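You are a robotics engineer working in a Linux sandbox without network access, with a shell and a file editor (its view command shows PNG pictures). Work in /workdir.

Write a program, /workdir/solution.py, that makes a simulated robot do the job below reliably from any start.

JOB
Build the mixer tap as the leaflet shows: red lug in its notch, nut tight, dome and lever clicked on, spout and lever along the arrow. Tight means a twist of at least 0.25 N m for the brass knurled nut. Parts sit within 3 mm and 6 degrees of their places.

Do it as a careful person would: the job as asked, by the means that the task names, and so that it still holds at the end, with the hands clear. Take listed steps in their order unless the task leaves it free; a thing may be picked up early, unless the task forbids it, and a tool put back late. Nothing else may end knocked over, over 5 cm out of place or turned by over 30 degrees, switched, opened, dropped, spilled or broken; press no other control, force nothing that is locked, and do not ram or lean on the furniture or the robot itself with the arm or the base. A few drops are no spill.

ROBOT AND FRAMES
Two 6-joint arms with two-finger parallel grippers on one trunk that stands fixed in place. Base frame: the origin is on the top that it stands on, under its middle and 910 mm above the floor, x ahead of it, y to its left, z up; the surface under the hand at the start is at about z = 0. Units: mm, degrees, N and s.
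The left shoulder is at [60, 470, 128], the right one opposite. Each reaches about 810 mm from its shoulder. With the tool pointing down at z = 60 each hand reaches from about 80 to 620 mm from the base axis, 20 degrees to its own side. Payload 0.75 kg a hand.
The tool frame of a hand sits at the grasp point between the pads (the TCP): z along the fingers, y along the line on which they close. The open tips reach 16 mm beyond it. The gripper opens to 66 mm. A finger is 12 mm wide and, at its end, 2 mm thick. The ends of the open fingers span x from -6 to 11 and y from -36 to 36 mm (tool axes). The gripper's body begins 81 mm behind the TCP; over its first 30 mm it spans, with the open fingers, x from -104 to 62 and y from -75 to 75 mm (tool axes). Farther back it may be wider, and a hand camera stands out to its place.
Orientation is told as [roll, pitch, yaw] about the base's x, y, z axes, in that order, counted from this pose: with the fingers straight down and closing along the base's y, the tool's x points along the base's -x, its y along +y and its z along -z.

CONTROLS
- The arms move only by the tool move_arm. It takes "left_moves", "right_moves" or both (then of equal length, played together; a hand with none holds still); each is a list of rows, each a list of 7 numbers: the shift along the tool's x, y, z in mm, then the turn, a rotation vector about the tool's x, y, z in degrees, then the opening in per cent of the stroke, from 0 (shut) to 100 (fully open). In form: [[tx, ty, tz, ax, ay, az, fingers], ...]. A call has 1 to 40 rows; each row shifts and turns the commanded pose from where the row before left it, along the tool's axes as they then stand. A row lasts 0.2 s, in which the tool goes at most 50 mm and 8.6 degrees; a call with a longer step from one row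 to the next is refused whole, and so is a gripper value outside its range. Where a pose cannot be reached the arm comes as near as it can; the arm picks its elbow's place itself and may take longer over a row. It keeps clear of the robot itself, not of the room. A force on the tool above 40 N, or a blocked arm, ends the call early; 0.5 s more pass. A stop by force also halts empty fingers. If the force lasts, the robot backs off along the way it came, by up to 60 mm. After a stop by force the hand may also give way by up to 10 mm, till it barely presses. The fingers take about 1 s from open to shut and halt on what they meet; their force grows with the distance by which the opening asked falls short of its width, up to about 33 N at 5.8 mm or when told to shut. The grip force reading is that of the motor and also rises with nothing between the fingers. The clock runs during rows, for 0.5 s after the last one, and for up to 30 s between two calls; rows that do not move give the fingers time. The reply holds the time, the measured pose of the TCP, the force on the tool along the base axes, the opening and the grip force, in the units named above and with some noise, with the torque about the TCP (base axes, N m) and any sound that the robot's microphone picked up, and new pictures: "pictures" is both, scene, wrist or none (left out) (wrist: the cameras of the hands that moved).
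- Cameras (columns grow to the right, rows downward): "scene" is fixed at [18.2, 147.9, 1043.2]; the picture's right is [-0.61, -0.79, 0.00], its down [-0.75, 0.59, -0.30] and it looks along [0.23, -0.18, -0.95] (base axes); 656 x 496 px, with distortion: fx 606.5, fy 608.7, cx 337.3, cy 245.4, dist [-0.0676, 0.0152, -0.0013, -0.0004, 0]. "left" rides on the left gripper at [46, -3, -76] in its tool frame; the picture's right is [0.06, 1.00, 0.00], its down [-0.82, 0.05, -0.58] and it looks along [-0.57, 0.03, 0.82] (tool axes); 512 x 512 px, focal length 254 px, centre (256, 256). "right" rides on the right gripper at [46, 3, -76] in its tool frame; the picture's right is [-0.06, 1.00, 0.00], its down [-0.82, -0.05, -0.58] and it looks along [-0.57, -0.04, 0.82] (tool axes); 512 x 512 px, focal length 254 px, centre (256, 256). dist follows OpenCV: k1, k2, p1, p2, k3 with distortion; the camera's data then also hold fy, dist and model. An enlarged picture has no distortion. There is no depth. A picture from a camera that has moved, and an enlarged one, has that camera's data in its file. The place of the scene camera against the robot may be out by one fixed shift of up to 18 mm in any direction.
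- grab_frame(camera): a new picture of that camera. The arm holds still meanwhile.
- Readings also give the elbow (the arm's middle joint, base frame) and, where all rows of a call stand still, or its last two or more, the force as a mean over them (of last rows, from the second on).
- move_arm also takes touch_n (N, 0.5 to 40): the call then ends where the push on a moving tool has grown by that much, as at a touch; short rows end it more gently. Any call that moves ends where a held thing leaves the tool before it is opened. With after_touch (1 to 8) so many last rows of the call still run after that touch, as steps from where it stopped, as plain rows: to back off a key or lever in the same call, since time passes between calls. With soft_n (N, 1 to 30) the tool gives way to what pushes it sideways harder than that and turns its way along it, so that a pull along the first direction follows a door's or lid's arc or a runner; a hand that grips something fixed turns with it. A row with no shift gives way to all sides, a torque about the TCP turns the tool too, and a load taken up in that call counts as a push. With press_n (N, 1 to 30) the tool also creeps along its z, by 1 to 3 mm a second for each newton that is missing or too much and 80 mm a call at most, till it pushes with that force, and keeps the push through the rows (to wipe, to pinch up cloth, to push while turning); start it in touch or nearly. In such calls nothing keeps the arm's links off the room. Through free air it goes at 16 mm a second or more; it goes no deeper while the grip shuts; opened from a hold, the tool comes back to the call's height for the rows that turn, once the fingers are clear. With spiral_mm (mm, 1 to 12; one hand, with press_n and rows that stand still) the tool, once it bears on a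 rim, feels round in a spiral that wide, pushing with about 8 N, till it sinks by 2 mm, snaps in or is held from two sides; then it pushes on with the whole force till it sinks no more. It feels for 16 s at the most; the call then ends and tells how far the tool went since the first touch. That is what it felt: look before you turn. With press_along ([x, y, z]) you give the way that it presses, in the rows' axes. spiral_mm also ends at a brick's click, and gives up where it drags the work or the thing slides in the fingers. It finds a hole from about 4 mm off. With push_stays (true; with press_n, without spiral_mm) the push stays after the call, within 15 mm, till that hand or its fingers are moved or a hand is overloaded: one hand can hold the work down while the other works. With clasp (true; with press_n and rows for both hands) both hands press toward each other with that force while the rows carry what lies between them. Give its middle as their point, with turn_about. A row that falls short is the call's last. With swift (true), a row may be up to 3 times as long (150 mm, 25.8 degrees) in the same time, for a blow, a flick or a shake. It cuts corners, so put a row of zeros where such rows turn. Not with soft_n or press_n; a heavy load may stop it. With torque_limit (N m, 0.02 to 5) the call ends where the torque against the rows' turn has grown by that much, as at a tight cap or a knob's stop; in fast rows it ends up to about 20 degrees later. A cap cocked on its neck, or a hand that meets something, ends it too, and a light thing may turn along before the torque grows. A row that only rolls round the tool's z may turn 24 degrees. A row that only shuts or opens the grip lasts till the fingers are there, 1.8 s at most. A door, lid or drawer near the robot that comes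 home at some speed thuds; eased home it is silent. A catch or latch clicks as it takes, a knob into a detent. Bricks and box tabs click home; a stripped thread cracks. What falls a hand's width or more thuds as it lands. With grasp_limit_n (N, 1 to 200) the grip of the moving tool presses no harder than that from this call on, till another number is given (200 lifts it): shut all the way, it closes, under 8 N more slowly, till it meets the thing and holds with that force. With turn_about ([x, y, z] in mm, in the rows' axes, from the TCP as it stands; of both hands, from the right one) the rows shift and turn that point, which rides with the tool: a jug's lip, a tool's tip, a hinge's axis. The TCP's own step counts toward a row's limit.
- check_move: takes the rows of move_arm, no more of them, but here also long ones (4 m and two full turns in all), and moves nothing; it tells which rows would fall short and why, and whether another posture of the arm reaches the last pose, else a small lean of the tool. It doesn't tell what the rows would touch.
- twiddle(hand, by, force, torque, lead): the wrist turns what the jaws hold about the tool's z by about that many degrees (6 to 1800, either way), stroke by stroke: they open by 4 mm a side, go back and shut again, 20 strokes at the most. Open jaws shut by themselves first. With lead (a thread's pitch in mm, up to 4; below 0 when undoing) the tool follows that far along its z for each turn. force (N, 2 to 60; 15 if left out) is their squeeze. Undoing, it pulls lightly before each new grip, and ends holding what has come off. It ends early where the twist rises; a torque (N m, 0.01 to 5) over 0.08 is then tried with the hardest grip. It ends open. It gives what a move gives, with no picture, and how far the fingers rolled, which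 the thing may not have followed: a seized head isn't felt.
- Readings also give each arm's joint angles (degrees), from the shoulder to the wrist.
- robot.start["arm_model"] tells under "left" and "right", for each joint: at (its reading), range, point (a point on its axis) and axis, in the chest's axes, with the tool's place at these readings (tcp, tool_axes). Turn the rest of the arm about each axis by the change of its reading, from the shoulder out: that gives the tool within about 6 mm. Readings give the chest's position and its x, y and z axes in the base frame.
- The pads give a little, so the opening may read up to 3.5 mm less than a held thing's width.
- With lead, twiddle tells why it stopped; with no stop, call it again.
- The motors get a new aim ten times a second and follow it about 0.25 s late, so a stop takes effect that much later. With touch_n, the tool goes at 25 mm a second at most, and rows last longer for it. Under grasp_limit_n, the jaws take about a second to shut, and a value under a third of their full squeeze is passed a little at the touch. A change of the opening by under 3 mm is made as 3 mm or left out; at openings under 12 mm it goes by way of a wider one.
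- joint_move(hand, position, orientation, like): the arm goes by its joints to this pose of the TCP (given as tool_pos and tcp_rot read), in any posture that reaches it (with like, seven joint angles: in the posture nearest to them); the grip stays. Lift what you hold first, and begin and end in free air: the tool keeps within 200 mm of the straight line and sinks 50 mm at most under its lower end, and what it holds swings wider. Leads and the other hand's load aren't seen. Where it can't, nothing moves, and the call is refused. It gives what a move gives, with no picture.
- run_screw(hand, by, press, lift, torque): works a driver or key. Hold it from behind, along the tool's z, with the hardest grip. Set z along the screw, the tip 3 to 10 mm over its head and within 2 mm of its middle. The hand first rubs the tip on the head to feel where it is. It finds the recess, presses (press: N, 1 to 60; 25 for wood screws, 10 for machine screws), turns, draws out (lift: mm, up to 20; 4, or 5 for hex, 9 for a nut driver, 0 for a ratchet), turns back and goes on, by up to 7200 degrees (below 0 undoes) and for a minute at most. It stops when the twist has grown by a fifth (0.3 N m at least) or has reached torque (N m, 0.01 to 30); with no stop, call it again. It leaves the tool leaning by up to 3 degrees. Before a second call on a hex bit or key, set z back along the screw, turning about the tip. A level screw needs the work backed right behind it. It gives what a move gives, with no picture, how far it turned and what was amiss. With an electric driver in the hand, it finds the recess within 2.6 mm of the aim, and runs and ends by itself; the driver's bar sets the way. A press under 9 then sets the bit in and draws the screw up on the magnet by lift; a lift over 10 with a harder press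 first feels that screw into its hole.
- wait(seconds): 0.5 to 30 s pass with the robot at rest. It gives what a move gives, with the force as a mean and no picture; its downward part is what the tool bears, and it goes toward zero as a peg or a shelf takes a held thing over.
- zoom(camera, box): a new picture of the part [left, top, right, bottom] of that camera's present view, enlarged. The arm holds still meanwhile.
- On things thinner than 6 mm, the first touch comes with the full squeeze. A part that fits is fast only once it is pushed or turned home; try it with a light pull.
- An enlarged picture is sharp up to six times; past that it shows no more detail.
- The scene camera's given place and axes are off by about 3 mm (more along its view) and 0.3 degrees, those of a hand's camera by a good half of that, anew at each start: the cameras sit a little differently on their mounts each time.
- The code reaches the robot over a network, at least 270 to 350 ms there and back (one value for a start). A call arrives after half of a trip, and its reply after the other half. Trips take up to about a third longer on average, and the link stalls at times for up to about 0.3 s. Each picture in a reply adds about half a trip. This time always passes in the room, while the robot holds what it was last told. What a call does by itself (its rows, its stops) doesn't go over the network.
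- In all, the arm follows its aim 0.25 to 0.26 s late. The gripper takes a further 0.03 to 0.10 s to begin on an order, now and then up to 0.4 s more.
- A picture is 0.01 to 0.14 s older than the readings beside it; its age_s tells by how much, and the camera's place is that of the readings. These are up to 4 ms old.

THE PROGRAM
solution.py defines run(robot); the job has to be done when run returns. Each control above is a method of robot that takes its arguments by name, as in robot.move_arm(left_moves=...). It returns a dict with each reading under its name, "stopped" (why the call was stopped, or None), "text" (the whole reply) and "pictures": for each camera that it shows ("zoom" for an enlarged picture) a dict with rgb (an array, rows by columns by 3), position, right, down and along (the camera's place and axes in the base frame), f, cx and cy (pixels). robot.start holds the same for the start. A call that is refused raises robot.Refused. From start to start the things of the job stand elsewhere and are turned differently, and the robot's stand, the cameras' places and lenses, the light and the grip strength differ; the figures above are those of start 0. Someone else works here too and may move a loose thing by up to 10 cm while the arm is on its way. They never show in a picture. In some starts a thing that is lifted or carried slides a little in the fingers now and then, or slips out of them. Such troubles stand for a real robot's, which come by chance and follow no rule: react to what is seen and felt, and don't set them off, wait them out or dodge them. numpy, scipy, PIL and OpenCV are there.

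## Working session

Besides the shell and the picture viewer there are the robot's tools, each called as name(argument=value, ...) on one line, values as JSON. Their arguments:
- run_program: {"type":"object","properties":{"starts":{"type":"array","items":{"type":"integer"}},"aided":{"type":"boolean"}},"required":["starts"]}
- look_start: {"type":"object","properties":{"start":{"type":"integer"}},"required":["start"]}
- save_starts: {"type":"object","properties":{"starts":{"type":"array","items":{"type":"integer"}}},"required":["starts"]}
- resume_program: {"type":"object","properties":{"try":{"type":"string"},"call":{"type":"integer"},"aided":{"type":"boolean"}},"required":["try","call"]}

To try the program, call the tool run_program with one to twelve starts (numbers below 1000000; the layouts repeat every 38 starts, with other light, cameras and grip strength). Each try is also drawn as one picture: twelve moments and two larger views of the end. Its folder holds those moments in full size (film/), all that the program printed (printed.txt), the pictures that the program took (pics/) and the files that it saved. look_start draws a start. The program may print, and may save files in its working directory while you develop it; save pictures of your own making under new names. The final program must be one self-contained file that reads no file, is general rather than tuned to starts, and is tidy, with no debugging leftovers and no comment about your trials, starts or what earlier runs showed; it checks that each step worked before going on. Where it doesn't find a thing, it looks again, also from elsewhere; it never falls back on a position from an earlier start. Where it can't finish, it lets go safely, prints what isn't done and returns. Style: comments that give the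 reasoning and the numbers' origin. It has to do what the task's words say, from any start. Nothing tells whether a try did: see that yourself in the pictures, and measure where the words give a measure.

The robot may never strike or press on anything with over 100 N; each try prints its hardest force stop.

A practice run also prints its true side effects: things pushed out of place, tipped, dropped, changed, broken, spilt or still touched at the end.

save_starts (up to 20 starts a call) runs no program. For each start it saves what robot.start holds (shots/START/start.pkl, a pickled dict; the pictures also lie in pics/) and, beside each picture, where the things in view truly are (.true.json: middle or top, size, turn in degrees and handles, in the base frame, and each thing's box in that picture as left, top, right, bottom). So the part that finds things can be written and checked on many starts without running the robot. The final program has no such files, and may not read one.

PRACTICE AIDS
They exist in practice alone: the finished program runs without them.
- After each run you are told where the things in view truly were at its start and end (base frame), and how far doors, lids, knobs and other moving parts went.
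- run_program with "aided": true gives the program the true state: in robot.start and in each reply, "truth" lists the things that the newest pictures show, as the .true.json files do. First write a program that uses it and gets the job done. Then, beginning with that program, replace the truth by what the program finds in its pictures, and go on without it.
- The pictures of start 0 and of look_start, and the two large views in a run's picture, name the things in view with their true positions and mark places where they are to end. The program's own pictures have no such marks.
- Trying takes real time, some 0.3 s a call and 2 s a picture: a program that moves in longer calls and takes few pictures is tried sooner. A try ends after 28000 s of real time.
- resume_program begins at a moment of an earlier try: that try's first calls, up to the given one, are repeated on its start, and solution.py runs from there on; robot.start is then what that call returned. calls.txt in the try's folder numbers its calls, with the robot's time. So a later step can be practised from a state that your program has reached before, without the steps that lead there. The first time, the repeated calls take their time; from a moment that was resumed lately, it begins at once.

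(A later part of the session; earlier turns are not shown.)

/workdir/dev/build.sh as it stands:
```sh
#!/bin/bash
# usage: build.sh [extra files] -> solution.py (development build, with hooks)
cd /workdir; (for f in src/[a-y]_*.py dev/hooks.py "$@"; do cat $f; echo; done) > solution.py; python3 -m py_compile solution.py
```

```bash
cd /workdir && cat src/j_bench.py src/i_search.py
```

```text
# ---------------------------------------------------------------------------------------------
# Getting about, and looking
# ---------------------------------------------------------------------------------------------
# Places on the left half of the top that a survey looks down on; each picture spans some
# 700 by 350 mm. The right hand takes their mirror images.
SURVEY = ((200, 390), (350, 300), (180, 190), (330, 90), (230, 0))
WIDER_SURVEY = ((250, 600), (450, 480), (450, 220), (270, 260), (60, 250), (380, 0), (120, 60))
FLOORS = (0, BOARD_TOP, BLOCK_TOP)  # what a part may fall onto
FOUND = 0.28  # right fits find 35 to 75 per cent of the edges, wrong ones under 25
# Two thirds of the merit that a part has in close views: chrome mirrors its surroundings, and a
# plain round thing fits other round things in part.
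RECOGNISED = {"spout": 0.22, "cartridge": 0.3, "nut": 0.42, "dome": 0.4, "lever": 0.35}


class Bench:
    """Moves the hands through the room, and keeps what is known of it up to date."""

    def __init__(self, robot):
        self.robot = robot
        self.hands = [Hand(robot, "left"), Hand(robot, "right")]
        self.room = Room(self.hands)
        self.poses = self.room.poses
        self.seated = {}  # the parts on the tap, and their poses in the block's axes
        self.troubles = 0  # after each one, close looks are taken from other sides

    def travel(self, hand, q):
        path = None if q is None else self.room.route(hand, q)
        if path is None:
            raise Trouble(f"the {hand.name} arm finds no clear way")
        if path:
            hand.follow(path)

    def parked(self, hand):
        return np.abs(hand.joints - hand.park).max() < 10

    def park(self, hand):
        if not self.parked(hand):
            self.travel(hand, hand.park)

    def go(self, hand, pose):
        self.park(self.hands[hand is self.hands[0]])
        self.travel(hand, None if pose is None else hand.links.solve(pose))

    def viewpoint(self, hand, points, distance, azimuth, slant, solids=(), taken=None):
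        """Cost and pose of the best view near the wished one. The solids should not hide the
        points, and the line of sight should be 35 degrees from that of a pose already taken."""
        reach = Reach(self.room, hand, margin=20)
        target = (points.min(0) + points.max(0)) / 2
        best = np.inf, None
        for wish, turned, slanted, farther in sorted(
                ((turned / 40) ** 2 + ((slanted - slant) / 15) ** 2 + farther / 40, turned, slanted, farther)
                for turned in range(-160, 181, 20) for slanted in range(0, 57, 8) for farther in (0, 50, 110)):
            if wish > min(best[0], 30):
                break
            pose = aimed(hand, target, distance + farther, azimuth + turned, slanted)
            cost = wish + reach.cost([pose])
            if cost < best[0]:
                eye = carry(pose, hand.mount[:3, 3])
                cost += 12 * hidden_by(solids, points, eye).mean()
                if taken is not None:
                    cost += max(35 - angle_between(eye - target, carry(taken, hand.mount[:3, 3]) - target), 0) / 2
                best = min(best, (cost, pose), key=lambda found: found[0])
        return best

    def survey(self, hand, places):
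        """Pictures from high above these places."""
        views = []
        for x, y in places:
            pose = self.viewpoint(hand, np.array([[x, y, 0.0]]), 390, -90 * hand.side, 0)[1]
            if pose is not None:
                self.go(hand, pose)
                views.append(hand.look())
        return views

    def close_views(self, points, distance, but, slant=24):
        """Two enlarged pictures of the points, from either side of the arm that sees them best.
        but names the things that the points belong to."""
        def wishes(hand):
            outward = bearing(points.mean(0) - hand.links.shoulder) + (0, 0, 35, -35, 70, -70)[self.troubles % 6]
            solids = self.room.solids(but)
            first = self.viewpoint(hand, points, distance, outward - 45, slant, solids)
            return first, self.viewpoint(hand, points, distance, outward + 45, slant, solids, first[1])

        # A hand that is at work already spares the swap of arms.
        hand, spots = min(((hand, wishes(hand)) for hand in self.hands), key=lambda option: sum(
            min(cost, 60) for cost, _ in option[1]) + 5 * self.parked(option[0]))
        views = []
        for _, pose in spots:
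            if pose is not None:
                self.go(hand, pose)
                views.append(hand.look(points, 14))
        return views

    # -- the block ------------------------------------------------------------------------------
    def set_block(self, pose):
        self.poses["block"] = pose
        self.poses.update({name: pose @ seat for name, seat in self.seated.items()})

    def tap(self, but=None):
        """The shapes of the block and of what is on it, in its axes."""
        return SHAPES["block"] + [shape for name, seat in self.seated.items() if name != but
                                  for shape in placed(SHAPES[name], seat)]

    def spot_block(self, views):
        """Finds the block in a survey. Each picture is fitted by itself, which allows for an
        arm whose errors are not yet known. Gives whether it is there."""
        best = FOUND, None
        for pose in Ground(views, (-20, -420), (560, 420)).peaks("block", [BLOCK_TOP - 36.5], FIXTURES, 3):
            fits = [fit_shape(self.tap(), [view], pose, doubt(8, 4, inv(pose) @ view.pose), reach=16,
                              step=4, guesses=60, slack=0.6) for view in best_views(views, pose[:3, 3], 3)]
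            score = sum(fit.score * fit.seen for fit in fits) / (sum(fit.seen for fit in fits) + 300)
            best = max(best, (score, pose), key=lambda found: found[0])
        log('spot block', best[0], best[1] is not None and untwist(best[1]))  #DBG
        if best[1] is not None:
            self.set_block(best[1])
        return best[1] is not None

    def find_block(self, hand):
        """Surveys until the block is found. Gives the pictures."""
        other = self.hands[hand is self.hands[0]]
        views = []
        for hand, places in itertools.product((hand, other), (SURVEY, WIDER_SURVEY)):
            fresh = self.survey(hand, [(x, y * hand.side) for x, y in places])
            views += fresh
            if self.spot_block(fresh):
                return views
        raise Trouble("the block is not to be seen")

    def sight_block(self, hand, earlier):
        """Pictures of the block from four sides, each with the block's fit in it."""
        block = self.poses["block"]
        target = carry(block, [(30, 0, 20)])
        outward = bearing(target[0] - hand.links.shoulder)
        views = []
        for aside, slant in ((-60, 24), (0, 28), (70, 24), (140, 0)):
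            self.go(hand, self.viewpoint(hand, target, 290, outward + aside, slant)[1])
            views.append(hand.look())
        seat_camera(hand, [view for view in earlier + views if view.hand is hand])
        sightings = []
        for view in views:
            view.pose = hand.links.tool(view.q + hand.zero) @ hand.mount
            cov = doubt(10, 4, inv(block) @ view.pose)
            fit = max((fit_shape(self.tap(), [view], start, cov, reach=reach, step=4, guesses=200)
                       for start, reach in ((block, 45), (block, 20), *((f.pose, 15) for _, f in sightings[-1:]))),
                      key=lambda fit: fit.score)
            fit = fit_shape(self.tap(), [view], fit.pose, cov, reach=3)
            log(' block', fit.score, untwist(inv(block) @ fit.pose))  #DBG
            if fit.score > 0.2:
                sightings.append((view, fit))
        return views, sightings

    def calibrate(self):
        """Finds the block, and by it each arm's errors. Gives all the pictures taken meanwhile."""
        views = [hand.view(self.robot.start["pictures"][hand.name]) for hand in self.hands]
        for hand in self.hands:
            self.park(hand)
        sightings = []
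        for hand in self.hands:
            own = []
            for _ in range(3):
                views += self.find_block(hand)
                more, own = self.sight_block(hand, views)
                views += more
                if len(own) >= 3:
                    break
            sightings += own
        block, misses = zero_joints(self.hands, sightings, self.poses["block"])
        block, misses = zero_joints(self.hands, [s for s, miss in zip(sightings, misses) if miss < 6], block)
        log('calibrated', untwist(block), misses, self.hands[0].zero, self.hands[1].zero)  #DBG
        self.set_block(block)
        for view in views:
            view.pose = view.hand.links.tool(view.q + view.hand.zero) @ view.hand.mount
        dump(views, block)  #DBG
        return views

    # -- loose things ---------------------------------------------------------------------------
    def map_room(self, views):
        """Notes where all loose things are. The plainest come first, so that their edges are not
        taken for those of the others. What isn't found now is searched for when it is needed."""
        facing = [fit for fit in Ground(views, (300, -450), (800, 450)).candidates("leaflet", [5], FIXTURES, 5)
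                  if fit.pose[0, 0] > 0]
        if facing:
            pose = max(facing, key=lambda fit: fit.score).pose
            self.poses["leaflet's room"] = shift(*pose[:2, 3]) @ turn(Z, yaw(pose))
        low, high = (0, -540), (580, 540)
        for name in ("spout", "nut", "dome", "cartridge", "lever"):
            self.confirm(name, views, low, high, (0, BOARD_TOP))
        if "spout" in self.poses and tilt(self.poses["spout"]) < 15:
            self.poses["post"] = self.poses["spout"] @ shift(NOZZLE)  # it bears the nozzle
        else:
            posts = self.candidates("post", views, low, high, [BOARD_TOP], 8)
            log('post', [(round(f.merit, 2), f.pose[:3, 3].round()) for f in posts[:3]])  #DBG
            if posts and posts[0].merit > 0.25:
                self.poses["post"] = posts[0].pose

    def candidates(self, name, views, low, high, floors, count=3):
        """Likely fits between two corners, with the leaflet and the parts already known masked."""
        known = [shape for other in (*GRIPS, "leaflet's room") if other != name and other in self.poses
                 for shape in placed(SHAPES[other], self.poses[other])]
        ground = Ground([view.without(known) for view in views], low, high)
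        return ground.candidates(name, floors, self.room.solids([name, "post"]), count)

    def confirm(self, name, views, low, high, floors, strict=1.0):
        """Looks closely at the likeliest places between two corners until the part is recognised.
        Gives whether it was."""
        fits = self.candidates(name, views, low, high, floors)
        for _ in range(4):
            if not fits:
                break
            place = middle_of(name, fits[0].pose)
            near = [np.linalg.norm(middle_of(name, fit.pose) - place) < 45 for fit in fits]
            if self.inspect(name, [fit.pose for fit in itertools.compress(fits, near)][:3], strict):
                return True
            fits = [fit for fit, done in zip(fits, near) if not done]
        return False

    def inspect(self, name, poses, strict=1.0):
        """Looks closely where the part may lie, and notes its pose if it does. Gives whether."""
        self.poses[name] = poses[0]
        points = np.vstack([carry(pose, SKINS[name]) for pose in poses])
        views = self.close_views(points, 280 if name == "spout" else 215, [name])
        fit = recognise(name, views, poses, self.room.solids([name, "post"]))
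        log('inspect', name, fit.merit, fit.score, round(fit.seen), 'mid', middle_of(name, fit.pose).round(), 'tilt', round(tilt(fit.pose)), 'yaw', round(yaw(fit.pose)))  #DBG
        [keep('insp ' + name, view, [(name, fit.pose)]) for view in views]  #DBG
        self.poses[name] = fit.pose
        if fit.merit < strict * RECOGNISED[name]:
            del self.poses[name]
        return name in self.poses

    def search_near(self, name, place):
        hand = min(self.hands, key=lambda hand: np.linalg.norm(place - hand.links.shoulder))
        views = self.survey(hand, [(place + 100 * heading(a))[:2] for a in range(0, 360, 72)])
        return self.confirm(name, views, place[:2] - 230, place[:2] + 230, FLOORS)

    def search_all(self, name):
        views = []
        for places, strict in ((SURVEY, 1.0), (WIDER_SURVEY, 0.75)):
            self.troubles += 1
            for hand in sorted(self.hands, key=self.parked):
                views += self.survey(hand, [(x, y * hand.side) for x, y in places])
            if self.confirm(name, views, (-80, -700), (640, 700), FLOORS, strict):
                return
        raise Lost(f"the {name} is nowhere to be seen")
# ---------------------------------------------------------------------------------------------
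# Searching the top: all pictures are laid onto level planes, where a thing's edges coincide
# at their true height while shadows and things at other heights blur
# ---------------------------------------------------------------------------------------------
CELL, LEVEL = 2.5, 6.0
UPRIGHT, OVER, SIDE, FLANK = np.eye(4), turn(X, 180), turn(X, 90), turn(X, -90)
# How each thing may lie, and the steps in which its heading is tried (some 4 mm at its far end).
STANCES = {
    "block": [(UPRIGHT, 3)], "leaflet": [(UPRIGHT, 2)], "post": [(UPRIGHT, 10)],
    "spout": [(UPRIGHT, 4), (SIDE @ turn(Z, -4), 4), (FLANK @ turn(Z, 4), 4)],
    "cartridge": [(UPRIGHT, 360), (SIDE, 12)],
    "nut": [(UPRIGHT, 360), (OVER, 360), (SIDE, 15)],
    "dome": [(UPRIGHT, 360), (OVER, 360), (SIDE, 12)],
    "lever": [(UPRIGHT, 8), (OVER @ turn(Y, 7), 8), (SIDE @ turn(Z, -8), 8), (FLANK @ turn(Z, 8), 8)],
}


def middle_of(name, pose):
    return carry(pose, (SKINS[name].min(0) + SKINS[name].max(0)) / 2)


def resting(name, stance, floor):
    """The thing in this stance on a level floor, its middle over the origin."""
    x, y, _ = middle_of(name, stance)
    return shift(-x, -y, floor - carry(stance, SKINS[name])[:, 2].min()) @ stance


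class Ground:
    """The edges of many views over a patch of the top, between two corners."""

    def __init__(self, views, low, high):
        self.views, self.low = views, np.array(low, float)
        axes = [np.arange(a, b, CELL) for a, b in zip(low, high)]
        self.cells = np.stack(np.meshgrid(*axes, [0.0], indexing="ij"), -1)[:, :, 0]
        self.logs = [cv2.GaussianBlur(np.log(view.rgb.astype(np.float32) + 25), (0, 0), 0.7)
                     for view in views]
        self.levels = {}

    def level(self, k):
        """Evidence of an edge (per cent) in each of 8 directions, at the k-th height. Directions are
        averaged as doubled angles, in which those that disagree cancel. Steep views count most."""
        if k not in self.levels:
            points = self.cells + k * LEVEL * Z
            total, cover = 0, 0.3
            for view, image in zip(self.views, self.logs):
                pixels = view.project(points)
                weight = cv2.erode(view.shows(pixels).astype(np.uint8), np.ones((5, 5))) * np.maximum(
                    unit(view.pose[:3, 3] - points)[..., 2], 0).astype(np.float32) ** 4
                flat = sample(image, pixels)
                gx, gy = (cv2.Sobel(flat, -1, j, 1 - j, scale=0.25) for j in (0, 1))
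                xx, yy, xy = (cv2.transform(g, np.full((1, 3), 1 / 3)) for g in (gx * gx, gy * gy, gx * gy))
                total = total + weight * (xx - yy + 2j * xy) / (xx + yy + 0.12 ** 2)
                cover = cover + weight
            self.levels[k] = [np.pad(np.round(100 * np.real(total / cover * np.exp(-1j * np.pi * d / 4))), 110)
                              .astype(np.int8) for d in range(8)]
        return self.levels[k]

    def match(self, name, pose, headings):
        """For each cell the best score of the thing's edges, as seen from above, and its heading.
        The edges are grouped by direction and by end, and the groups' roots are averaged: one
        strong line is then worth little unless the rest shows as well."""
        points, tangents, weights, _ = seen_edges(placed(SHAPES[name], pose), 2000 * Z, 3.0)
        normals = bearing(tangents.T) + 90
        kinds = np.round(normals / 45) % 4 + 4 * (points[:, np.ptp(points[:, :2], axis=0).argmax()] > 0)
        groups = [np.cumsum(weights * (kinds == kind) * (np.abs(tangents[:, 2]) < 0.7)) for kind in range(8)]
        groups = [np.searchsorted(sums, (np.arange(12) + 0.5) * sums[-1] / 12) for sums in groups if sums[-1] > 3]
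        rows, columns = self.cells.shape[:2]
        best, best_heading = np.full((2, rows, columns), -1, np.float32)
        for angle in headings:
            spots = np.round(carry(turn(Z, angle), points) / [CELL, CELL, LEVEL]).astype(int) + [110, 110, 0]
            directions = np.round((normals + angle) / 22.5).astype(int) % 8
            score = 0
            for group in groups:
                part = np.zeros((rows, columns), np.int16)
                for (i, j, k), d in zip(spots[group], directions[group]):
                    part += self.level(k)[d][i:i + rows, j:j + columns]
                score = score + np.sqrt(np.clip(part / np.float32(1200), 0, 0.5))
            best_heading[score > best] = angle
            best = np.maximum(best, score)
        return (best / len(groups)) ** 2, best_heading

    def peaks(self, name, floors, solids, count):
        """Likely poses: the best few of each stance, floor and half turn that are clear of the
        solids. The half turns are kept apart because a long thing looks much alike either way."""
        for (stance, step), floor in itertools.product(STANCES[name], floors):
            pose = resting(name, stance, floor)
            clear = clear_of(solids, self.cells + middle_of(name, pose)) > 8
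            for first in range(-90, 270, max(step, 180)):
                score, angles = self.match(name, pose, range(first, first + 180, step))
                score *= clear & (score >= cv2.dilate(score, np.ones((13, 13))))
                for at in zip(*np.unravel_index(np.argsort(-score, None)[:count], score.shape)):
                    if score[at] > 0.05:
                        yield frame(self.cells[at]) @ turn(Z, angles[at]) @ pose

    def candidates(self, name, floors, solids, count=3):
        """The likely poses, each fitted to the seven pictures that show it best; best fit first."""
        fits = []
        for pose in self.peaks(name, floors, solids, count):
            middle = middle_of(name, pose)
            views = best_views(self.views, middle, 7)
            fit = fit_shape(SHAPES[name], views, pose, doubt(5, (12, 12, 8), inv(pose) @ frame(middle)),
                            reach=9, step=3, others=solids, slack=1.1)
            if clear_of(solids, carry(fit.pose, SKINS[name])).min() > -9:
                fits.append(fit)
        return sorted(fits, key=lambda fit: -fit.merit)


def best_views(views, point, count):
    """Those that show the point from nearest and steepest."""
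    views = [view for view in views if view.shows(view.project(point))]
    return sorted(views, key=lambda view: ((view.pose[:3, 3] - point) ** 2).sum()
                  / max(view.pose[2, 3] - point[2], 1))[:count]


def tint(views, points, solids, channel):
    """For each row of points, how strongly red (channel 0) or blue (2) the visible ones look."""
    total, count = 0, 1.0
    for view in views:
        pixels = view.project(points)
        shown = view.shows(pixels) & ~hidden_by(solids, points.reshape(-1, 3), view.pose[:3, 3]).reshape(
            points.shape[:-1])
        colour = np.log(sample(view.rgb, pixels) + 25.0)
        # Red over green, or blue over green, in the logarithm: wood has 0.2 and -0.3.
        total = total + (shown * np.clip((colour[..., channel] - colour[..., 1] - 0.3 + 0.1 * channel) / 0.3, 0, 1)).sum(-1)
        count = count + shown.sum(-1)
    return total / count


def lug_turned(views, pose, solids):
    """The cartridge's pose turned about its axis to where its lug and stripe look reddest, and
    how red that is."""
    marks = [(0, -21.2, 24.5), (0, -19.5, 28), (0, -18.2, 31), (0, -18.2, 36), (0, -16, 40.6), (0, -14, 40.6)]
    turns = [pose @ turn(Z, a) for a in range(0, 360, 3)]
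    solids = solids + placed(SHAPES["cartridge"][:3], pose)
    red = tint(views, np.array([carry(turned, marks) for turned in turns]), solids, 0)
    red = sum(np.roll(red, k) for k in range(-2, 3)) / 5
    return turns[np.argmax(red)], red.max()


def recognise(name, views, poses, solids):
    """The best fit in close views, from these poses. Each is also tried overturned, and tipped
    as over the board's edge."""
    shapes = SHAPES[name][:2] if name == "cartridge" else SHAPES[name]
    own = frame(middle_of(name, np.eye(4)))
    tips = [np.eye(4)] + [turn(heading(a), 22) for a in range(0, 360, 60) if name != "spout"]
    fits = []
    for pose, flip, tip in itertools.product(poses, (UPRIGHT, OVER), tips):
        middle = frame(middle_of(name, pose))
        start = middle @ tip @ inv(middle) @ pose @ own @ flip @ inv(own)
        fits.append(fit_shape(shapes, views, start, doubt(6, 9, own), reach=11, step=3,
                              others=solids, guesses=40, slack=0.4))
    # The cartridge's barrel fits either way up, but it cannot stand on its stem.
    best = max(fits, key=lambda fit: fit.merit * (name != "cartridge" or tilt(fit.pose) < 135))
    log('  recognise', name, [(round(float(f.score), 2), int(tilt(f.pose))) for f in sorted(fits, key=lambda f: -f.score)[:9]])  #DBG
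    pose = best.pose
    if name == "cartridge":
        pose, red = lug_turned(views, pose, solids)
        log('  red', red)  #DBG
        if red < 0.15:  # the lug lies underneath
            best.pose = pose @ turn(Z, bearing(-pose[2, :2]) + 90)
            return best
    return fit_shape(SHAPES[name], views, pose, doubt(2, 4, own), reach=3, others=solids, slack=0.4)
```

```bash
cd /workdir && cat src/d_arm.py src/a_geo.py; cat dev/plan3.py dev/hooks.py dev/chaos.py
```

```text
# ---------------------------------------------------------------------------------------------
# The arms
# ---------------------------------------------------------------------------------------------
DOWN = frame(axes=np.diag([-1.0, 1.0, -1.0]))  # the tool's axes at roll = pitch = yaw = 0
STROKE = 66.0
WRIST_TO_TOOL = np.array([[0.0, 0, 1], [0, 1, 0], [-1, 0, 0]])


def _about(k, degrees):
    c, s = np.cos(np.radians(degrees)), np.sin(np.radians(degrees))
    i, j = (k + 1) % 3, (k + 2) % 3
    axes = np.eye(3)
    axes[i, i], axes[i, j], axes[j, i], axes[j, j] = c, -s, s, c
    return axes


class Linkage:
    """Kinematics of one arm, from the robot's arm model: waist, shoulder, elbow and a wrist
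    whose three axes meet. The left arm's waist and rolls count the other way round."""

    MOVING = [0, 1, 3, 4, 5, 6]  # the model's third joint is fixed

    def __init__(self, model, chest):
        points = np.array(model["point"], float) + chest
        self.shoulder, elbow, wrist = points[1], points[3], points[5]
        self.upper = np.linalg.norm(elbow - self.shoulder)
        self.fore = np.linalg.norm(wrist - elbow)
        self.hand = np.linalg.norm(np.add(model["tcp"], chest) - wrist)
        self.crank = angle_between(elbow - self.shoulder, Z) * np.sign(
            np.cross(Z, elbow - self.shoulder) @ model["axis"][1]) - model["at"][1]
        self.sense = np.sign(model["axis"][0][2])
        self.limits = np.array(model["range"], float)[self.MOVING].T

    def joints(self, q):
        """Elbow, wrist and the tool's pose."""
        plane = _about(2, self.sense * q[0])
        elbow = self.shoulder + self.upper * (plane @ _about(1, q[1] + self.crank))[:, 2]
        fore = plane @ _about(1, q[1] + q[2] - 90)
        wrist = elbow + self.fore * fore[:, 0]
        axes = fore @ _about(0, self.sense * q[3]) @ _about(1, q[4]) @ _about(0, self.sense * q[5])
        return elbow, wrist, frame(wrist + self.hand * axes[:, 0], axes @ WRIST_TO_TOOL)

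    def tool(self, q):
        return self.joints(q)[2]

    def solve(self, pose, near=None):
        """Joint angles for a pose, limits aside, or None beyond reach. The wrist bends downward,
        unless angles are given to stay near to."""
        out = pose[:3, 3] - self.hand * pose[:3, 2] - self.shoulder
        span = np.linalg.norm(out)
        if not abs(self.upper - self.fore) + 1 < span < self.upper + self.fore - 1:
            return None
        lift = np.arccos((span ** 2 + self.upper ** 2 - self.fore ** 2) / (2 * span * self.upper))
        bend = np.arccos((span ** 2 - self.upper ** 2 - self.fore ** 2) / (2 * self.fore * self.upper))
        lean = angle_between(out, Z) - np.degrees(lift)
        q = np.array([self.sense * bearing(out), lean - self.crank, np.degrees(bend) + self.crank])
        rest = (_about(2, bearing(out)) @ _about(1, q[1] + q[2] - 90)).T @ pose[:3, :3] @ WRIST_TO_TOOL.T
        ways = [np.r_[q, self.sense * bearing((-s * rest[2, 0], s * rest[1, 0])),
                      s * angle_between(rest[:, 0], X),
                      self.sense * bearing((s * rest[0, 2], s * rest[0, 1]))] for s in (1, -1)]
        if near is None:
            return ways[0]
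        return min((near + wrap(way - near) for way in ways), key=lambda way: np.abs(way - near).sum())

    def margin(self, q):
        """Degrees to the nearest joint limit."""
        return -1.0 if q is None else min((q - self.limits[0]).min(), (self.limits[1] - q).min())


def steps_along(poses, speed, spin):
    """Shifts and turns, as move_arm takes them, that lead through the poses in straight lines."""
    steps = []
    for a, b in zip(poses, poses[1:]):
        way = untwist(inv(a) @ b)
        n = int(max(np.linalg.norm(way[:3]) / speed, np.linalg.norm(way[3:]) / spin)) + 1
        steps += [np.r_[carry(turn(way[3:], -k / n), way[:3]), way[3:]] / n for k in range(n)]
    return steps


def finger_edges(gap):
    """Outline of the fingers as the hand's camera sees it, in the tool's axes. The corners were
    triangulated from pictures at several openings."""
    wires = []
    for side in (1, -1):
        back, nose, tip, heel, root = [(x, side * (gap / 2 + y), z) for x, y, z in (
            (19.5, 25.9, -39), (8.25, 1.9, 16), (8.25, 0, 15.9), (-1.5, 0, 15.8), (-27.5, 7.9, -55))]
        wires += [Wire([back, nose]), Wire([tip, heel], 2.0), Wire([heel, root])]
    return wires


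class Trouble(Exception):
    """A step has gone wrong; it may be tried again."""


class Missing(Trouble):
    """The thing of this name is not where it should be."""


class Lost(Exception):
    """The job cannot go on."""


class Hand:
    """One arm with its gripper and camera. All poses are true ones: the joints' zero errors and
    the camera's seat, once measured, are applied to the readings and taken off the commands."""

    # A joint stays behind its command, by friction. These degrees are a good half of what small
    # moves show: the rest creeps away, and too much would make the corrections overshoot.
    DRAG = np.array([0.08, 0.38, 0.22, 0.05, 0.08, 0.05])

    def __init__(self, robot, name):
        self.robot, self.name = robot, name
        self.side = 1 if name == "left" else -1
        self.links = Linkage(robot.start["arm_model"][name], robot.start["chest position"][2] * Z)
        self.park = self.links.solve(shift(300, 470 * self.side, 300) @ DOWN)
        self.zero = np.zeros(6)
        self.lag = np.zeros(6)
        self.opening = STROKE
        self.load = None  # name of the part in the fingers
        self.hold = None  # its pose in the tool's axes
        self.grasp = None  # how it was taken
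        self.snaps = 0  # how many were heard so far
        self.barred = []  # poses that this arm has failed to get to
        self.read(robot.start)
        # The camera's place as the task gives it. A picture's stated pose is this one, carried by
        # the readings, plus a fixed error; so a picture also tells the readings of its moment.
        self.nominal = frame_zx((46.46, -2.78 * self.side, -76.1),
                                (-0.574, 0.0343 * self.side, 0.8181), (0.0597 * self.side, 0.9982, 0))
        self.mount = self.nominal
        stated = View(robot.start["pictures"][name]).pose
        carried = self.links.tool(self.q) @ self.nominal
        self.stated_error = carried[:3, 3] - stated[:3, 3], carried[:3, :3] @ stated[:3, :3].T

    def read(self, reply):
        self.reply = reply
        self.gap = reply[self.name + "_finger_gap"]
        self.force = np.array(reply.get(self.name + "_mean force", reply[self.name + "_force"]))
        self.torque = np.array(reply[self.name + "_wrist_torque"])
        self.snaps += bool(re.search("heard:.*(snap|click)", reply["text"]))
        axes = Rotation.from_euler("xyz", reply[self.name + "_tcp_rot"], degrees=True).as_matrix()
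        self.q = np.array(reply[self.name + "_joint angles"])[Linkage.MOVING]
        self._refine(frame(reply[self.name + "_tool_pos"], axes) @ DOWN)

    def _refine(self, pose):
        """The pose is read more finely than the joints (0.1 degree is 0.7 mm at arm's length)."""
        q = self.links.solve(pose, self.q)
        if q is not None and np.abs(q - self.q).max() < 2:
            self.q = q

    @property
    def joints(self):
        return self.q + self.zero

    @property
    def pose(self):
        return self.links.tool(self.joints)

    def move(self, steps, **options):
        """Rows of shifts and turns, at the present opening. Gives the reason of a stop, or None."""
        rows = np.column_stack([steps, np.full(len(steps), 100 * self.opening / STROKE)])
        for part in np.array_split(rows, (len(rows) + 39) // 40):
            self.read(self.robot.move_arm(**{self.name + "_moves": part.tolist()}, **options))
            heard(self)  #DBG
            if self.reply["stopped"]:
                self.lag = np.zeros(6)
                return self.reply["stopped"]
        return None

    def follow(self, path, speed=35.0, spin=8.0, drag=DRAG, **options):
        """Go through these joint angles, speed mm and spin degrees a row at most. Each joint is
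        told to go on by its drag. Gives True where a limit among the options ended the move."""
        here, lag, aims = self.q, self.lag, [self.q + self.lag]
        for q in path:
            way = q - self.zero - here
            lag = np.where(np.abs(way) > 0.07, np.sign(way) * drag, lag)
            here = q - self.zero
            aims.append(here + lag)
        steps = steps_along([self.links.tool(q) for q in aims], speed, spin)
        stopped = self.move(steps + [np.zeros(6)], **options)
        if stopped and not (options and "grew" in stopped):
            raise Trouble(stopped)
        if not stopped:
            self.lag = np.clip(aims[-1] - self.q, -self.DRAG, self.DRAG)
        goal = self.links.tool(path[-1])
        if "out of reach" in self.reply["text"] and np.linalg.norm(untwist(inv(goal) @ self.pose)) > 6:
            self.barred.append(goal)
            raise Trouble("the robot keeps its arm from going there")
        return bool(stopped)

    def line(self, goal, speed=10.0, **options):
        """Go to a pose in a straight line."""
        path = straight(self.links, self.joints, goal, speed, speed / 3)
        if path is None:
            raise Trouble("a pose is out of reach")
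        return self.follow(path, speed * 1.6, min(speed / 2, 8), **options)

    def settle(self, goal, within=1.0, point=(0, 0, 0)):
        """Correct by the readings until a point that rides with the tool is where the goal has
        it. Height counts a third. The joints move in steps of up to 1 mm, so it may take tries.
        A force beyond the joints' friction means that something is in the way."""
        for _ in range(8):
            miss = np.r_[(carry(self.pose, point) - carry(goal, point)) * [1, 1, 0.33],
                         0.7 * rotvec(inv(goal) @ self.pose)]
            if np.linalg.norm(miss) < within or np.linalg.norm(self.force) > 20:
                break
            self.line(goal, 6.0)

    def rise(self, mm):
        """Straight up. A hand that has been pressing starts late, so the readings are checked."""
        goal = shift(z=mm) @ self.pose
        self.line(goal, 8)
        self.settle(goal, 2.5)

    def press(self, way, newtons, rows, turned=0.0, about=None, **options):
        """Push along a direction of the base frame, turning by so many degrees about that
        direction through a point, or through the TCP."""
        along = self.links.tool(self.q)[:3, :3].T @ way
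        if about is not None:
            options["turn_about"] = carry(inv(self.pose), about).tolist()
        self.move([np.r_[0, 0, 0, along * turned / rows]] * rows, press_n=float(newtons),
                  press_along=along.tolist(), **options)
        self.lag = np.zeros(6)

    def grip(self, opening):
        self.opening = opening
        if self.move(np.zeros((3, 6))):
            self.move(np.zeros((3, 6)))  # a stop by force halts the fingers, and takes the load off

    def look(self, points=None, border=6.0):
        """A picture; with points, an enlarged one that holds them and a border (mm) round them."""
        if points is None:
            return self.view(self.robot.grab_frame(camera=self.name)["pictures"][self.name])
        local = carry(inv(self.pose @ self.mount), points)
        local = np.vstack([local + border * way for way in (X, -X, Y, -Y, Z, -Z)])
        pixels = np.clip(256 + 254 * local[:, :2] / np.maximum(local[:, 2:], 20), 0, 512)
        half = int(np.clip(np.ptp(pixels, axis=0).max() / 2, 48, 256))
        u, v = np.clip((pixels.min(0) + pixels.max(0)) / 2, half, 512 - half).astype(int).tolist()
        box = [u - half, v - half, u + half, v + half]
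        return self.view(self.robot.zoom(camera=self.name, box=box)["pictures"]["zoom"])

    def view(self, picture):
        stated = View(picture).pose
        offset, axes = self.stated_error
        self._refine(frame(stated[:3, 3] + offset, axes @ stated[:3, :3]) @ inv(self.nominal))
        view = View(picture, self.pose @ self.mount)
        view.hand, view.q = self, self.q
        for side in (1, -1):
            # Each finger's outline, 2 mm generous, continued out of the picture.
            outline = [(x, side * (self.gap / 2 + y), z) for x, y, z in (
                (10, -2, 18), (21, 26, -37), (31, 26, -45), (31, 150, -45), (-60, 150, -70),
                (-60, 8, -70), (-28, 6, -55), (-3, -2, 17))]
            cv2.fillPoly(view.free, [view.project(carry(self.pose, outline)).astype(np.int32)], 0)
        return view


def straight(links, q, goal, speed, spin):
    """Joint angles along the straight line from the posture q to a pose, or None."""
    start = links.tool(q)
    way = untwist(inv(start) @ goal)
    n = int(max(np.linalg.norm(way[:3]) / speed, np.linalg.norm(way[3:]) / spin)) + 1
    path = [q]
    for k in range(1, n + 1):
        path.append(links.solve(start @ twist(way * k / n), path[-1]))
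        if links.margin(path[-1]) < 0:
            return None
    return path[1:]


def swing(links, q, goal, speed=28.0, spin=7.0):
    """Joint angles of an even move of all joints, in steps that fit into one row each."""
    poses = [links.tool(q + (goal - q) * k / 8) for k in range(9)]
    steps = np.array([untwist(inv(a) @ b) for a, b in zip(poses, poses[1:])])
    n = int(8.5 * max(np.linalg.norm(steps[:, :3], axis=1).max() / speed,
                      np.linalg.norm(steps[:, 3:], axis=1).max() / spin)) + 1
    return [q + (goal - q) * k / n for k in range(1, n + 1)]


import copy
import itertools
import re
from collections import namedtuple

import cv2
import numpy as np
from scipy.optimize import least_squares
from scipy.spatial.distance import cdist
from scipy.spatial.transform import Rotation

# ---------------------------------------------------------------------------------------------
# Poses: 4 x 4 matrices, millimetres and degrees
# ---------------------------------------------------------------------------------------------
X, Y, Z = np.eye(3)


def unit(v):
    v = np.asarray(v, float)
    return v / np.maximum(np.linalg.norm(v, axis=-1, keepdims=True), 1e-12)


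def frame(origin=(0, 0, 0), axes=None):
    pose = np.eye(4)
    pose[:3, 3] = origin
    if axes is not None:
        pose[:3, :3] = axes
    return pose


def shift(x=0.0, y=0.0, z=0.0):
    return frame((x, y, z))


def turn(axis, degrees=1.0):
    """Turn about an axis through the origin; the axis's length scales the angle."""
    return frame(axes=Rotation.from_rotvec(np.multiply(axis, degrees), degrees=True).as_matrix())


def inv(pose):
    return frame(-pose[:3, :3].T @ pose[:3, 3], pose[:3, :3].T)


def carry(pose, points):
    return np.asarray(points, float) @ pose[:3, :3].T + pose[:3, 3]


def rotvec(pose):
    return Rotation.from_matrix(pose[:3, :3]).as_rotvec(degrees=True)


def twist(six):
    """Pose of a shift (first three numbers) and a rotation vector (last three)."""
    return frame(six[:3]) @ turn(six[3:])


def untwist(pose):
    return np.r_[pose[:3, 3], rotvec(pose)]


def wrap(degrees):
    return (degrees + 180.0) % 360.0 - 180.0


def bearing(v):
    return np.degrees(np.arctan2(v[1], v[0]))


def heading(degrees):
    return np.array([np.cos(np.radians(degrees)), np.sin(np.radians(degrees)), 0.0])


def angle_between(a, b):
    return np.degrees(np.arccos(np.clip(unit(a) @ unit(b), -1, 1)))


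def frame_zx(origin, z, x):
    """Frame with this z axis whose x axis comes as near to the given one as it can."""
    z = unit(z)
    y = unit(np.cross(z, x))
    return frame(origin, np.column_stack([np.cross(y, z), y, z]))


def tilt(pose):
    return angle_between(pose[:3, 2], Z)


def yaw(pose):
    return bearing(pose[:3, 0])


exec(open('/workdir/dev/plan.py').read().split('for s in')[0])
# parts that have come to rest against the block or the robot's foot
rng=np.random.default_rng(int(sys.argv[1]))
for it in range(int(sys.argv[2])):
    s=int(rng.integers(38));r=R();r.start=pickle.load(open(f'/workdir/shots/{s}/start.pkl','rb'));T={NAMES.get(k,k):v for k,v in start_truth(s).items()}
    j=Job(r);OUT.clear();t0=time.time()
    for n in T:
        if n!='board': j.poses[n+"'s room"*(n=='leaflet')]=guess(n,T[n])[0]
    j.poses['post']=frame((*T['board']['centre'][:2],9))@turn(Z,T['board']['yaw'])@shift(202,103) if 'board' in T else shift(392,-212,9)
    n=['cartridge','nut','cartridge','dome','lever'][it%5]
    for m in SEATS:
        if m==n: break
        j.note(m,j.on_axis(SEATS[m].home))
    st=STANCES[n][n=='cartridge':];st=st[int(rng.integers(len(st)))][0]
    while True:
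        xy=rng.uniform((50,-280),(440,280));P=shift(*xy)@turn(Z,rng.uniform(0,360))@resting(n,st@turn(Z,rng.uniform(0,360)*(n=='cartridge')),9*(xy[0]>150))
        pts=carry(P,SKINS[n])
        g=[min(clear_of(S,pts+k*Z).min() for k in (0,25)) for S in (j.room.solids([n]),placed(SHAPES['block'],j.poses['block']),FIXTURES)]
        if g[0]>0 and min(g[1:])<8: break
    j.poses[n]=P;res=[]
    for k in range(4):
        cc,c=choose_grasp(j.room,n,j.ways_home(n),False)
        if cc>12:
            oc,o=choose_grasp(j.room,n,j.ways_aside(n),True)
            if o is not None and (c is None or oc<cc+3 and not k):
                E=o[2].poses[-1];res.append('aside%.0f(%s w%.0f/%.0f t%.0f d%.0f)'%(oc,o[0].name[0],o[1].width,o[1].opening,tilt(E),np.linalg.norm(middle_of(n,E)[:2]-middle_of(n,j.poses[n])[:2])))
                if n=='lever':
                    m=middle_of(n,E)
                    if tilt(E)<50: E=shift(*m[:2])@turn(Z,yaw(E))@resting(n,UPRIGHT,9)
                    elif tilt(E)<125: E=shift(*m[:2])@turn(Z,yaw(E))@resting(n,STANCES[n][2+int((frame_zx((0,0,0),Z,E[:3,0])[:3,1]@E[:3,2])>0)][0],9)
                j.poses[n]=E;continue
        res.append('home%.0f'%cc if c else 'NONE');break
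    print(s,n,xy.round(),'t%.0f'%tilt(P),'gaps %.0f %.0f'%tuple(g[1:]),*res,'%.0fs'%(time.time()-t0),flush=True)
import pickle,os,time,traceback
np.set_printoptions(precision=2,suppress=True,linewidth=190)
LOG=open('log.txt','w')
def log(*a): print(*[round(float(x),2) if isinstance(x,(float,np.floating)) else x for x in a],file=LOG,flush=True)
NAMES={'tap body block':'block','tap cartridge':'cartridge','swivel spout':'spout','brass knurled nut':'nut','chrome dome cover':'dome','tap lever':'lever','tap leaflet':'leaflet','tap parts board':'board'}
def truth(r): return {NAMES.get(t['name'],t['name']):t for t in r.get('truth',[])}
def tab(view): return {'rgb':view.rgb,'f':view.f,'cx':view.centre[0],'cy':view.centre[1],'pose':view.pose,'free':np.packbits(view.free)}
PICS=open('pics.pkl','wb')
def keep(tag,v,items): pickle.dump((tag,tab(v),[(n,p) for n,p in items]),PICS);PICS.flush()
def extra(r): return [l for l in r['text'].split('\n') if l and not any(l.startswith(k) for k in('time_s','stops so','stopped in','left_','right_','chest','left joints','right joints'))]
def txt(h):
    r=h.reply
    return f"t={r['time_s']} gap={h.gap} F={h.force.round(1)} T={h.torque}"
def heard(h):
    if h.reply['stopped'] or extra(h.reply): log('    !!',txt(h),h.reply['stopped'],extra(h.reply))
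def guess(name,t):
    c=np.array(t['centre']);P=frame(c)@turn(Z,t['yaw'])
    if name=='block': return [frame((*c[:2],BLOCK_TOP))@turn(Z,t['yaw'])@shift(-60)]
    if name=='leaflet': return [frame((*c[:2],0))@turn(Z,t['yaw']+90)@shift(-96.5)]
    off={'cartridge':(0,1.5,-33),'nut':(0,0,-14),'dome':(0,0,-27),'lever':(-38,0,-19),'spout':(-86,0,-58)}[name]
    if t['tilt']>60: return [P@turn(X,a)@shift(*off) for a in(90,-90)]
    return [P@shift(*off)]
def dump(V,B):
    pickle.dump(([dict(tab(v),tag='survey',hand=v.hand.name,q=v.q,raw=v.pose) for v in V],B,{}),open('survey2.pkl','wb'))
# development only: lets each listed part fall once on its way to the tap, to practise the recovery
DROP={'cartridge':1,'nut':1,'dome':1,'lever':1}
_hover=Job.hover
def hover(self,hand,angle,t):
    n=hand.load
    if DROP.get(n):
        DROP[n]-=1
        rng=np.random.default_rng(int(hand.reply['time_s']*10))
        goal=self.on_axis(SEATS[n].clear+12,angle)@inv(hand.hold);f=rng.uniform(0.1,0.6)
        at=hand.pose[:3,3]*(1-f)+goal[:3,3]*f;at[2]=rng.uniform(130,170)
        reach=Reach(self.room,hand,margin=10)
        for k in range(300):
            P=frame(at)@turn(Z,rng.uniform(0,360))@turn(Y,rng.uniform(-85,85))@turn(X,rng.uniform(-60,60))@DOWN
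            if tilt(P@hand.hold)>95-k/4 and reach.cost([P])<6 and clear_of(self.room.solids([n]),carry(P@hand.hold,SKINS[n])).min()>20: break
        else: P=frame(at,hand.pose[:3,:3])
        self.go(hand,P);log('CHAOS drop',n,at,tilt(P@hand.hold))
        hand.grip(STROKE);hand.line(shift(z=20)@hand.pose@shift(z=-20),10);hand.grip(0)
        raise Trouble('the held thing left the tool')
    return _hover(self,hand,angle,t)
Job.hover=hover
```

```bash
cd /workdir && dev/build.sh && grep -c spoutonly solution.py; tail -5 solution.py; cat dev/plan.py; cat dev/showp.py; W=170 dev/lg.sh 58 2>/dev/null | tail -5; cat dev/lg.sh dev/brief.sh
```

```text
0
    if t['tilt']>60: return [P@turn(X,a)@shift(*off) for a in(90,-90)]
    return [P@shift(*off)]
def dump(V,B):
    pickle.dump(([dict(tab(v),tag='survey',hand=v.hand.name,q=v.q,raw=v.pose) for v in V],B,{}),open('survey2.pkl','wb'))

exec(open('/workdir/dev/dv.py').read())
import os;os.chdir('/tmp');exec(open('/workdir/dev/hooks.py').read())
OUT=[]
def log(*a): OUT.append(' '.join(str(round(float(x),1) if isinstance(x,(float,np.floating)) else x) for x in a))
class R: pass
for s in map(int,sys.argv[1:]):
    r=R();r.start=pickle.load(open(f'/workdir/shots/{s}/start.pkl','rb'));T={NAMES.get(k,k):v for k,v in start_truth(s).items()}
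    j=Job(r);OUT.clear();t0=time.time()
    for n in T:
        if n!='board': j.poses[n+"'s room"*(n=='leaflet')]=guess(n,T[n])[0]
    j.poses['post']=frame((*T['board']['centre'][:2],9))@turn(Z,T['board']['yaw'])@shift(202,103) if 'board' in T else shift(392,-212,9)
    if T['spout']['tilt']<20: j.poses['post']=j.poses['spout']@shift(NOZZLE)
    for n in SEATS:
        if n in T:
            for P in guess(n,T[n]):
                j.poses[n]=P
                cc,c=choose_grasp(j.room,n,j.ways_home(n),False)
                if cc>12: choose_grasp(j.room,n,j.ways_aside(n),True);continue
                a=yaw(inv(j.poses['block'])@c[2].poses[-1]) if n in HEADED else 0
                if n=='spout' and (abs(a)>1 or c[1].width<30):
                    j.note(n,j.on_axis(60,a));k=choose_stroke(j.room,n,[g for g in grasps(n) if g.cost<3],j.on_axis(11,a),-a);j.seated.pop(n)
        j.note(n,j.on_axis(SEATS[n].home))
        if n=='spout': j.fast.add(n);choose_stroke(j.room,n,swivel_grasps(),j.poses[n],-4)
        if n=='nut': choose_stroke(j.room,n,[g for g in grasps(n) if g.cost<3],j.poses[n],-300)
    import re
    print(s,f'{time.time()-t0:.0f}s',re.sub(r"np.float64|[(),']|choose |lean |way |ight|eft|\.0\b| 19.4| 54.4| 35.2| 48.7| 55.2| 45\b|tridge|troke",'',' | '.join(OUT)),flush=True)
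exec(open('/workdir/dev/dv.py').read())
def untab(d):
    v=View(d,d['pose']);v.free=np.unpackbits(d['free'])[:v.rgb.shape[0]*v.rgb.shape[1]].reshape(v.rgb.shape[:2]);return v
def loadp(r):
    if not str(r).count('_'): r=lastrun(r)
    elif not r.startswith('/'): r='/workdir/runs/'+r
    P=[]
    with open(r+'/pics.pkl','rb') as f:
        try:
            while True:
                x=pickle.load(f);P+=x if isinstance(x,list) else [x]
        except EOFError: pass
    return P
if __name__=='__main__':
    P=loadp(sys.argv[1])
    if len(sys.argv)==2: print([(i,p[0]) for i,p in enumerate(P)]);sys.exit()
    idx=[]
    for a in sys.argv[2].split(','):
        if a[0].isalpha(): idx+=[i for i,p in enumerate(P) if a in p[0]]
        elif '-' in a[1:]: idx+=range(int(a.split('-')[0]),min(int(a.split('-')[1])+1,len(P)))
        else: idx.append(int(a)%len(P))
    sz=int(sys.argv[3]) if len(sys.argv)>3 else 400
    ims=[]
    for i in idx:
        im=cv2.resize(overlay(untab(P[i][1]),[(SHAPES[n],T) for n,T in P[i][2]],1,.6),(sz,sz),interpolation=cv2.INTER_AREA);cv2.putText(im,f'{i} {P[i][0]}',(3,14),0,.5,(0,255,0),1);ims.append(im)
    grid(ims,1600//sz,'p')
 press 18 {} [-1.61 2.61 9.54 1.92 0.18 -0.93] t=378.5 gap=52.8 F=[-2.2 -2.1 17.5] T=[-0.33 0.2 -0.05]
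 click 18 [-1.61 2.61 9.54 1.92 0.18 -0.93] t=378.5 gap=52.8 F=[-2.2 -2.1 17.5] T=[-0.33 0.2 -0.05]
 press 1 {} [-1.4 2.16 9.6 1.31 0.08 -0.99] t=381.0 gap=52.8 F=[-1.6 -0.1 3. ] T=[ 0.32 0.02 -0.08]
 block 0.46 1810 1 top moved [0.86 0.6 1.43] [-0.19 0.47 -0.19]
check spout 0.53 [(0.53, 537), (0.51, 174)] [-2.35 -0.14 9.02 0.32 2.17 -2.14]
#!/bin/bash
# lg.sh START [from-pattern] : condensed log of last run
d=$(ls -d /workdir/runs/*_start$1 | tail -1)
sed -n "/${2:-.}/,\$p" $d/log.txt | grep -v -E '^  turned|^   step|^  File|^    [a-z^~]|^Traceback|^$|^ +\^' | sed -E 's/np.float64\(([^)]*)\)/\1/g; s/ +/ /g; s/; the commanded pose is now the measured one//' | cut -c1-${W:-170}
#!/bin/bash
# brief.sh START [from] : very short log
W=${W:-150} /workdir/dev/lg.sh "$1" "${2:-===== spout}" | grep -v -E '^ block|^ recognise|^ press|^ refit|^ shut|^ red|^ hang|^ above|^ deeper|^ stroke|heard|^ ~|run_path|torque grew|it sank' | sed -E 's/\[\(0[^]]*\)\]//' | uniq
```

run_program(starts=[64,65,66,67,68,69])

```text
start 64: the program ran to its end; ended at 1036 s after 400 calls; force stops 0; side effects: none; picture: runs/030_start64/film.png
truly, at the start (base frame, mm): tap body block middle [252.0, -44.0, 84.0], turned -14.0 degrees; tap cartridge middle [163.0, 171.0, 42.0], turned 17.0 degrees; swivel spout middle [264.0, -287.0, 30.0], turned 19.0 degrees; brass knurled nut middle [306.0, 272.0, 23.0], turned -22.0 degrees; chrome dome cover middle [273.0, 187.0, 36.0], turned -67.0 degrees; tap lever middle [426.0, 208.0, 28.0], turned -82.0 degrees; tap parts board middle [290.0, -13.0, 40.0], turned -91.0 degrees; tap leaflet middle [591.0, 25.0, 133.0], turned -84.0 degrees
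truly, at the end (base frame, mm): tap body block middle [252.0, -39.0, 84.0], turned -16.0 degrees; swivel spout middle [276.0, -46.0, 133.0], turned -16.0 degrees; chrome dome cover middle [194.0, -23.0, 157.0], turned 30.0 degrees; tap lever middle [231.0, -32.0, 205.0], turned -15.0 degrees
The tap is built.

start 65: the program ran to its end; ended at 1296 s after 511 calls; force stops 0; side effects: none; picture: runs/030_start65/film.png
truly, at the start (base frame, mm): tap body block middle [233.0, -72.0, 84.0], turned -177.0 degrees; tap cartridge middle [89.0, 291.0, 18.0], turned 90.0 degrees; swivel spout middle [281.0, -315.0, 25.0], turned 118.0 degrees; brass knurled nut middle [255.0, 333.0, 19.0], turned -143.0 degrees; chrome dome cover middle [181.0, 177.0, 36.0], turned 173.0 degrees; tap lever middle [340.0, 240.0, 28.0], turned 9.0 degrees; tap parts board middle [265.0, -26.0, 40.0], turned -94.0 degrees; tap leaflet middle [599.0, -95.0, 133.0], turned -87.0 degrees
truly, at the end (base frame, mm): tap body block middle [238.0, -67.0, 84.0], turned -175.0 degrees; tap cartridge middle [298.0, -61.0, 164.0], turned -175.0 degrees; swivel spout middle [213.0, -70.0, 133.0], turned -175.0 degrees; chrome dome cover middle [298.0, -62.0, 157.0], turned 152.0 degrees; tap lever middle [260.0, -67.0, 205.0], turned -173.0 degrees
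The tap is built.

start 66: the program ran to its end; ended at 887 s after 326 calls; force stops 0; side effects: none; picture: runs/030_start66/film.png
truly, at the start (base frame, mm): tap body block middle [284.0, -44.0, 84.0], turned 132.0 degrees; tap cartridge middle [102.0, 210.0, 18.0], turned 81.0 degrees; swivel spout middle [294.0, -244.0, 67.0], turned -2.0 degrees; brass knurled nut middle [274.0, 223.0, 23.0], turned -13.0 degrees; chrome dome cover middle [310.0, 150.0, 36.0], turned -92.0 degrees; tap lever middle [372.0, 316.0, 28.0], turned 78.0 degrees; tap parts board middle [297.0, -44.0, 40.0], turned -92.0 degrees; tap leaflet middle [617.0, -45.0, 133.0], turned -87.0 degrees
truly, at the end (base frame, mm): tap body block middle [287.0, -42.0, 84.0], turned 133.0 degrees; swivel spout middle [270.0, -23.0, 133.0], turned 133.0 degrees; chrome dome cover middle [328.0, -86.0, 157.0], turned -19.0 degrees; tap lever middle [302.0, -58.0, 205.0], turned 133.0 degrees
The tap is built.

start 67: the program ran to its end; ended at 1352 s after 511 calls; force stops 0; side effects: none; picture: runs/030_start67/film.png
truly, at the start (base frame, mm): tap body block middle [295.0, -18.0, 84.0], turned 139.0 degrees; tap cartridge middle [460.0, 385.0, 18.0], turned -8.0 degrees; swivel spout middle [317.0, -294.0, 35.0], turned 161.0 degrees; brass knurled nut middle [219.0, 248.0, 23.0], turned 114.0 degrees; chrome dome cover middle [339.0, 181.0, 36.0], turned -5.0 degrees; tap lever middle [335.0, 293.0, 28.0], turned -79.0 degrees; tap parts board middle [304.0, -17.0, 40.0], turned -91.0 degrees; tap leaflet middle [612.0, -17.0, 133.0], turned -94.0 degrees
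truly, at the end (base frame, mm): tap body block middle [301.0, -13.0, 84.0], turned 140.0 degrees; swivel spout middle [281.0, 3.0, 133.0], turned 140.0 degrees; chrome dome cover middle [347.0, -51.0, 157.0], turned 150.0 degrees; tap lever middle [318.0, -27.0, 205.0], turned 140.0 degrees
The tap is built.

start 68: the program ran to its end; ended at 870 s after 335 calls; force stops 0; side effects: none; picture: runs/030_start68/film.png
truly, at the start (base frame, mm): tap body block middle [306.0, -3.0, 84.0], turned -10.0 degrees; tap cartridge middle [284.0, 168.0, 42.0], turned -177.0 degrees; swivel spout middle [318.0, -284.0, 26.0], turned -70.0 degrees; brass knurled nut middle [262.0, 331.0, 23.0], turned -123.0 degrees; chrome dome cover middle [130.0, 313.0, 34.0], turned -32.0 degrees; tap lever middle [390.0, 257.0, 28.0], turned 127.0 degrees; tap parts board middle [289.0, 2.0, 40.0], turned -89.0 degrees; tap leaflet middle [605.0, -50.0, 133.0], turned -101.0 degrees
truly, at the end (base frame, mm): tap body block middle [305.0, -7.0, 84.0], turned -9.0 degrees; tap cartridge middle [245.0, 1.0, 164.0], turned -9.0 degrees; swivel spout middle [330.0, -12.0, 133.0], turned -9.0 degrees; brass knurled nut middle [246.0, 2.0, 161.0], turned -104.0 degrees; chrome dome cover middle [246.0, 2.0, 157.0], turned 101.0 degrees; tap lever middle [283.0, -3.0, 205.0], turned -8.0 degrees
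The tap is built.

start 69: the program ran to its end; ended at 1111 s after 416 calls; force stops 0; side effects: none; picture: runs/030_start69/film.png
truly, at the start (base frame, mm): tap body block middle [292.0, -16.0, 84.0], turned -83.0 degrees; tap cartridge middle [191.0, 295.0, 42.0], turned -118.0 degrees; swivel spout middle [288.0, -200.0, 67.0], turned -3.0 degrees; brass knurled nut middle [289.0, 340.0, 23.0], turned -110.0 degrees; chrome dome cover middle [326.0, 202.0, 36.0], turned 151.0 degrees; tap lever middle [433.0, 295.0, 28.0], turned 54.0 degrees; tap parts board middle [291.0, 0.0, 40.0], turned -93.0 degrees; tap leaflet middle [610.0, -28.0, 133.0], turned -95.0 degrees
truly, at the end (base frame, mm): tap body block middle [296.0, -21.0, 84.0], turned -84.0 degrees; swivel spout middle [296.0, -47.0, 133.0], turned -86.0 degrees; chrome dome cover middle [290.0, 38.0, 157.0], turned 129.0 degrees; tap lever middle [293.0, 0.0, 205.0], turned -85.0 degrees
The tap is built.
```

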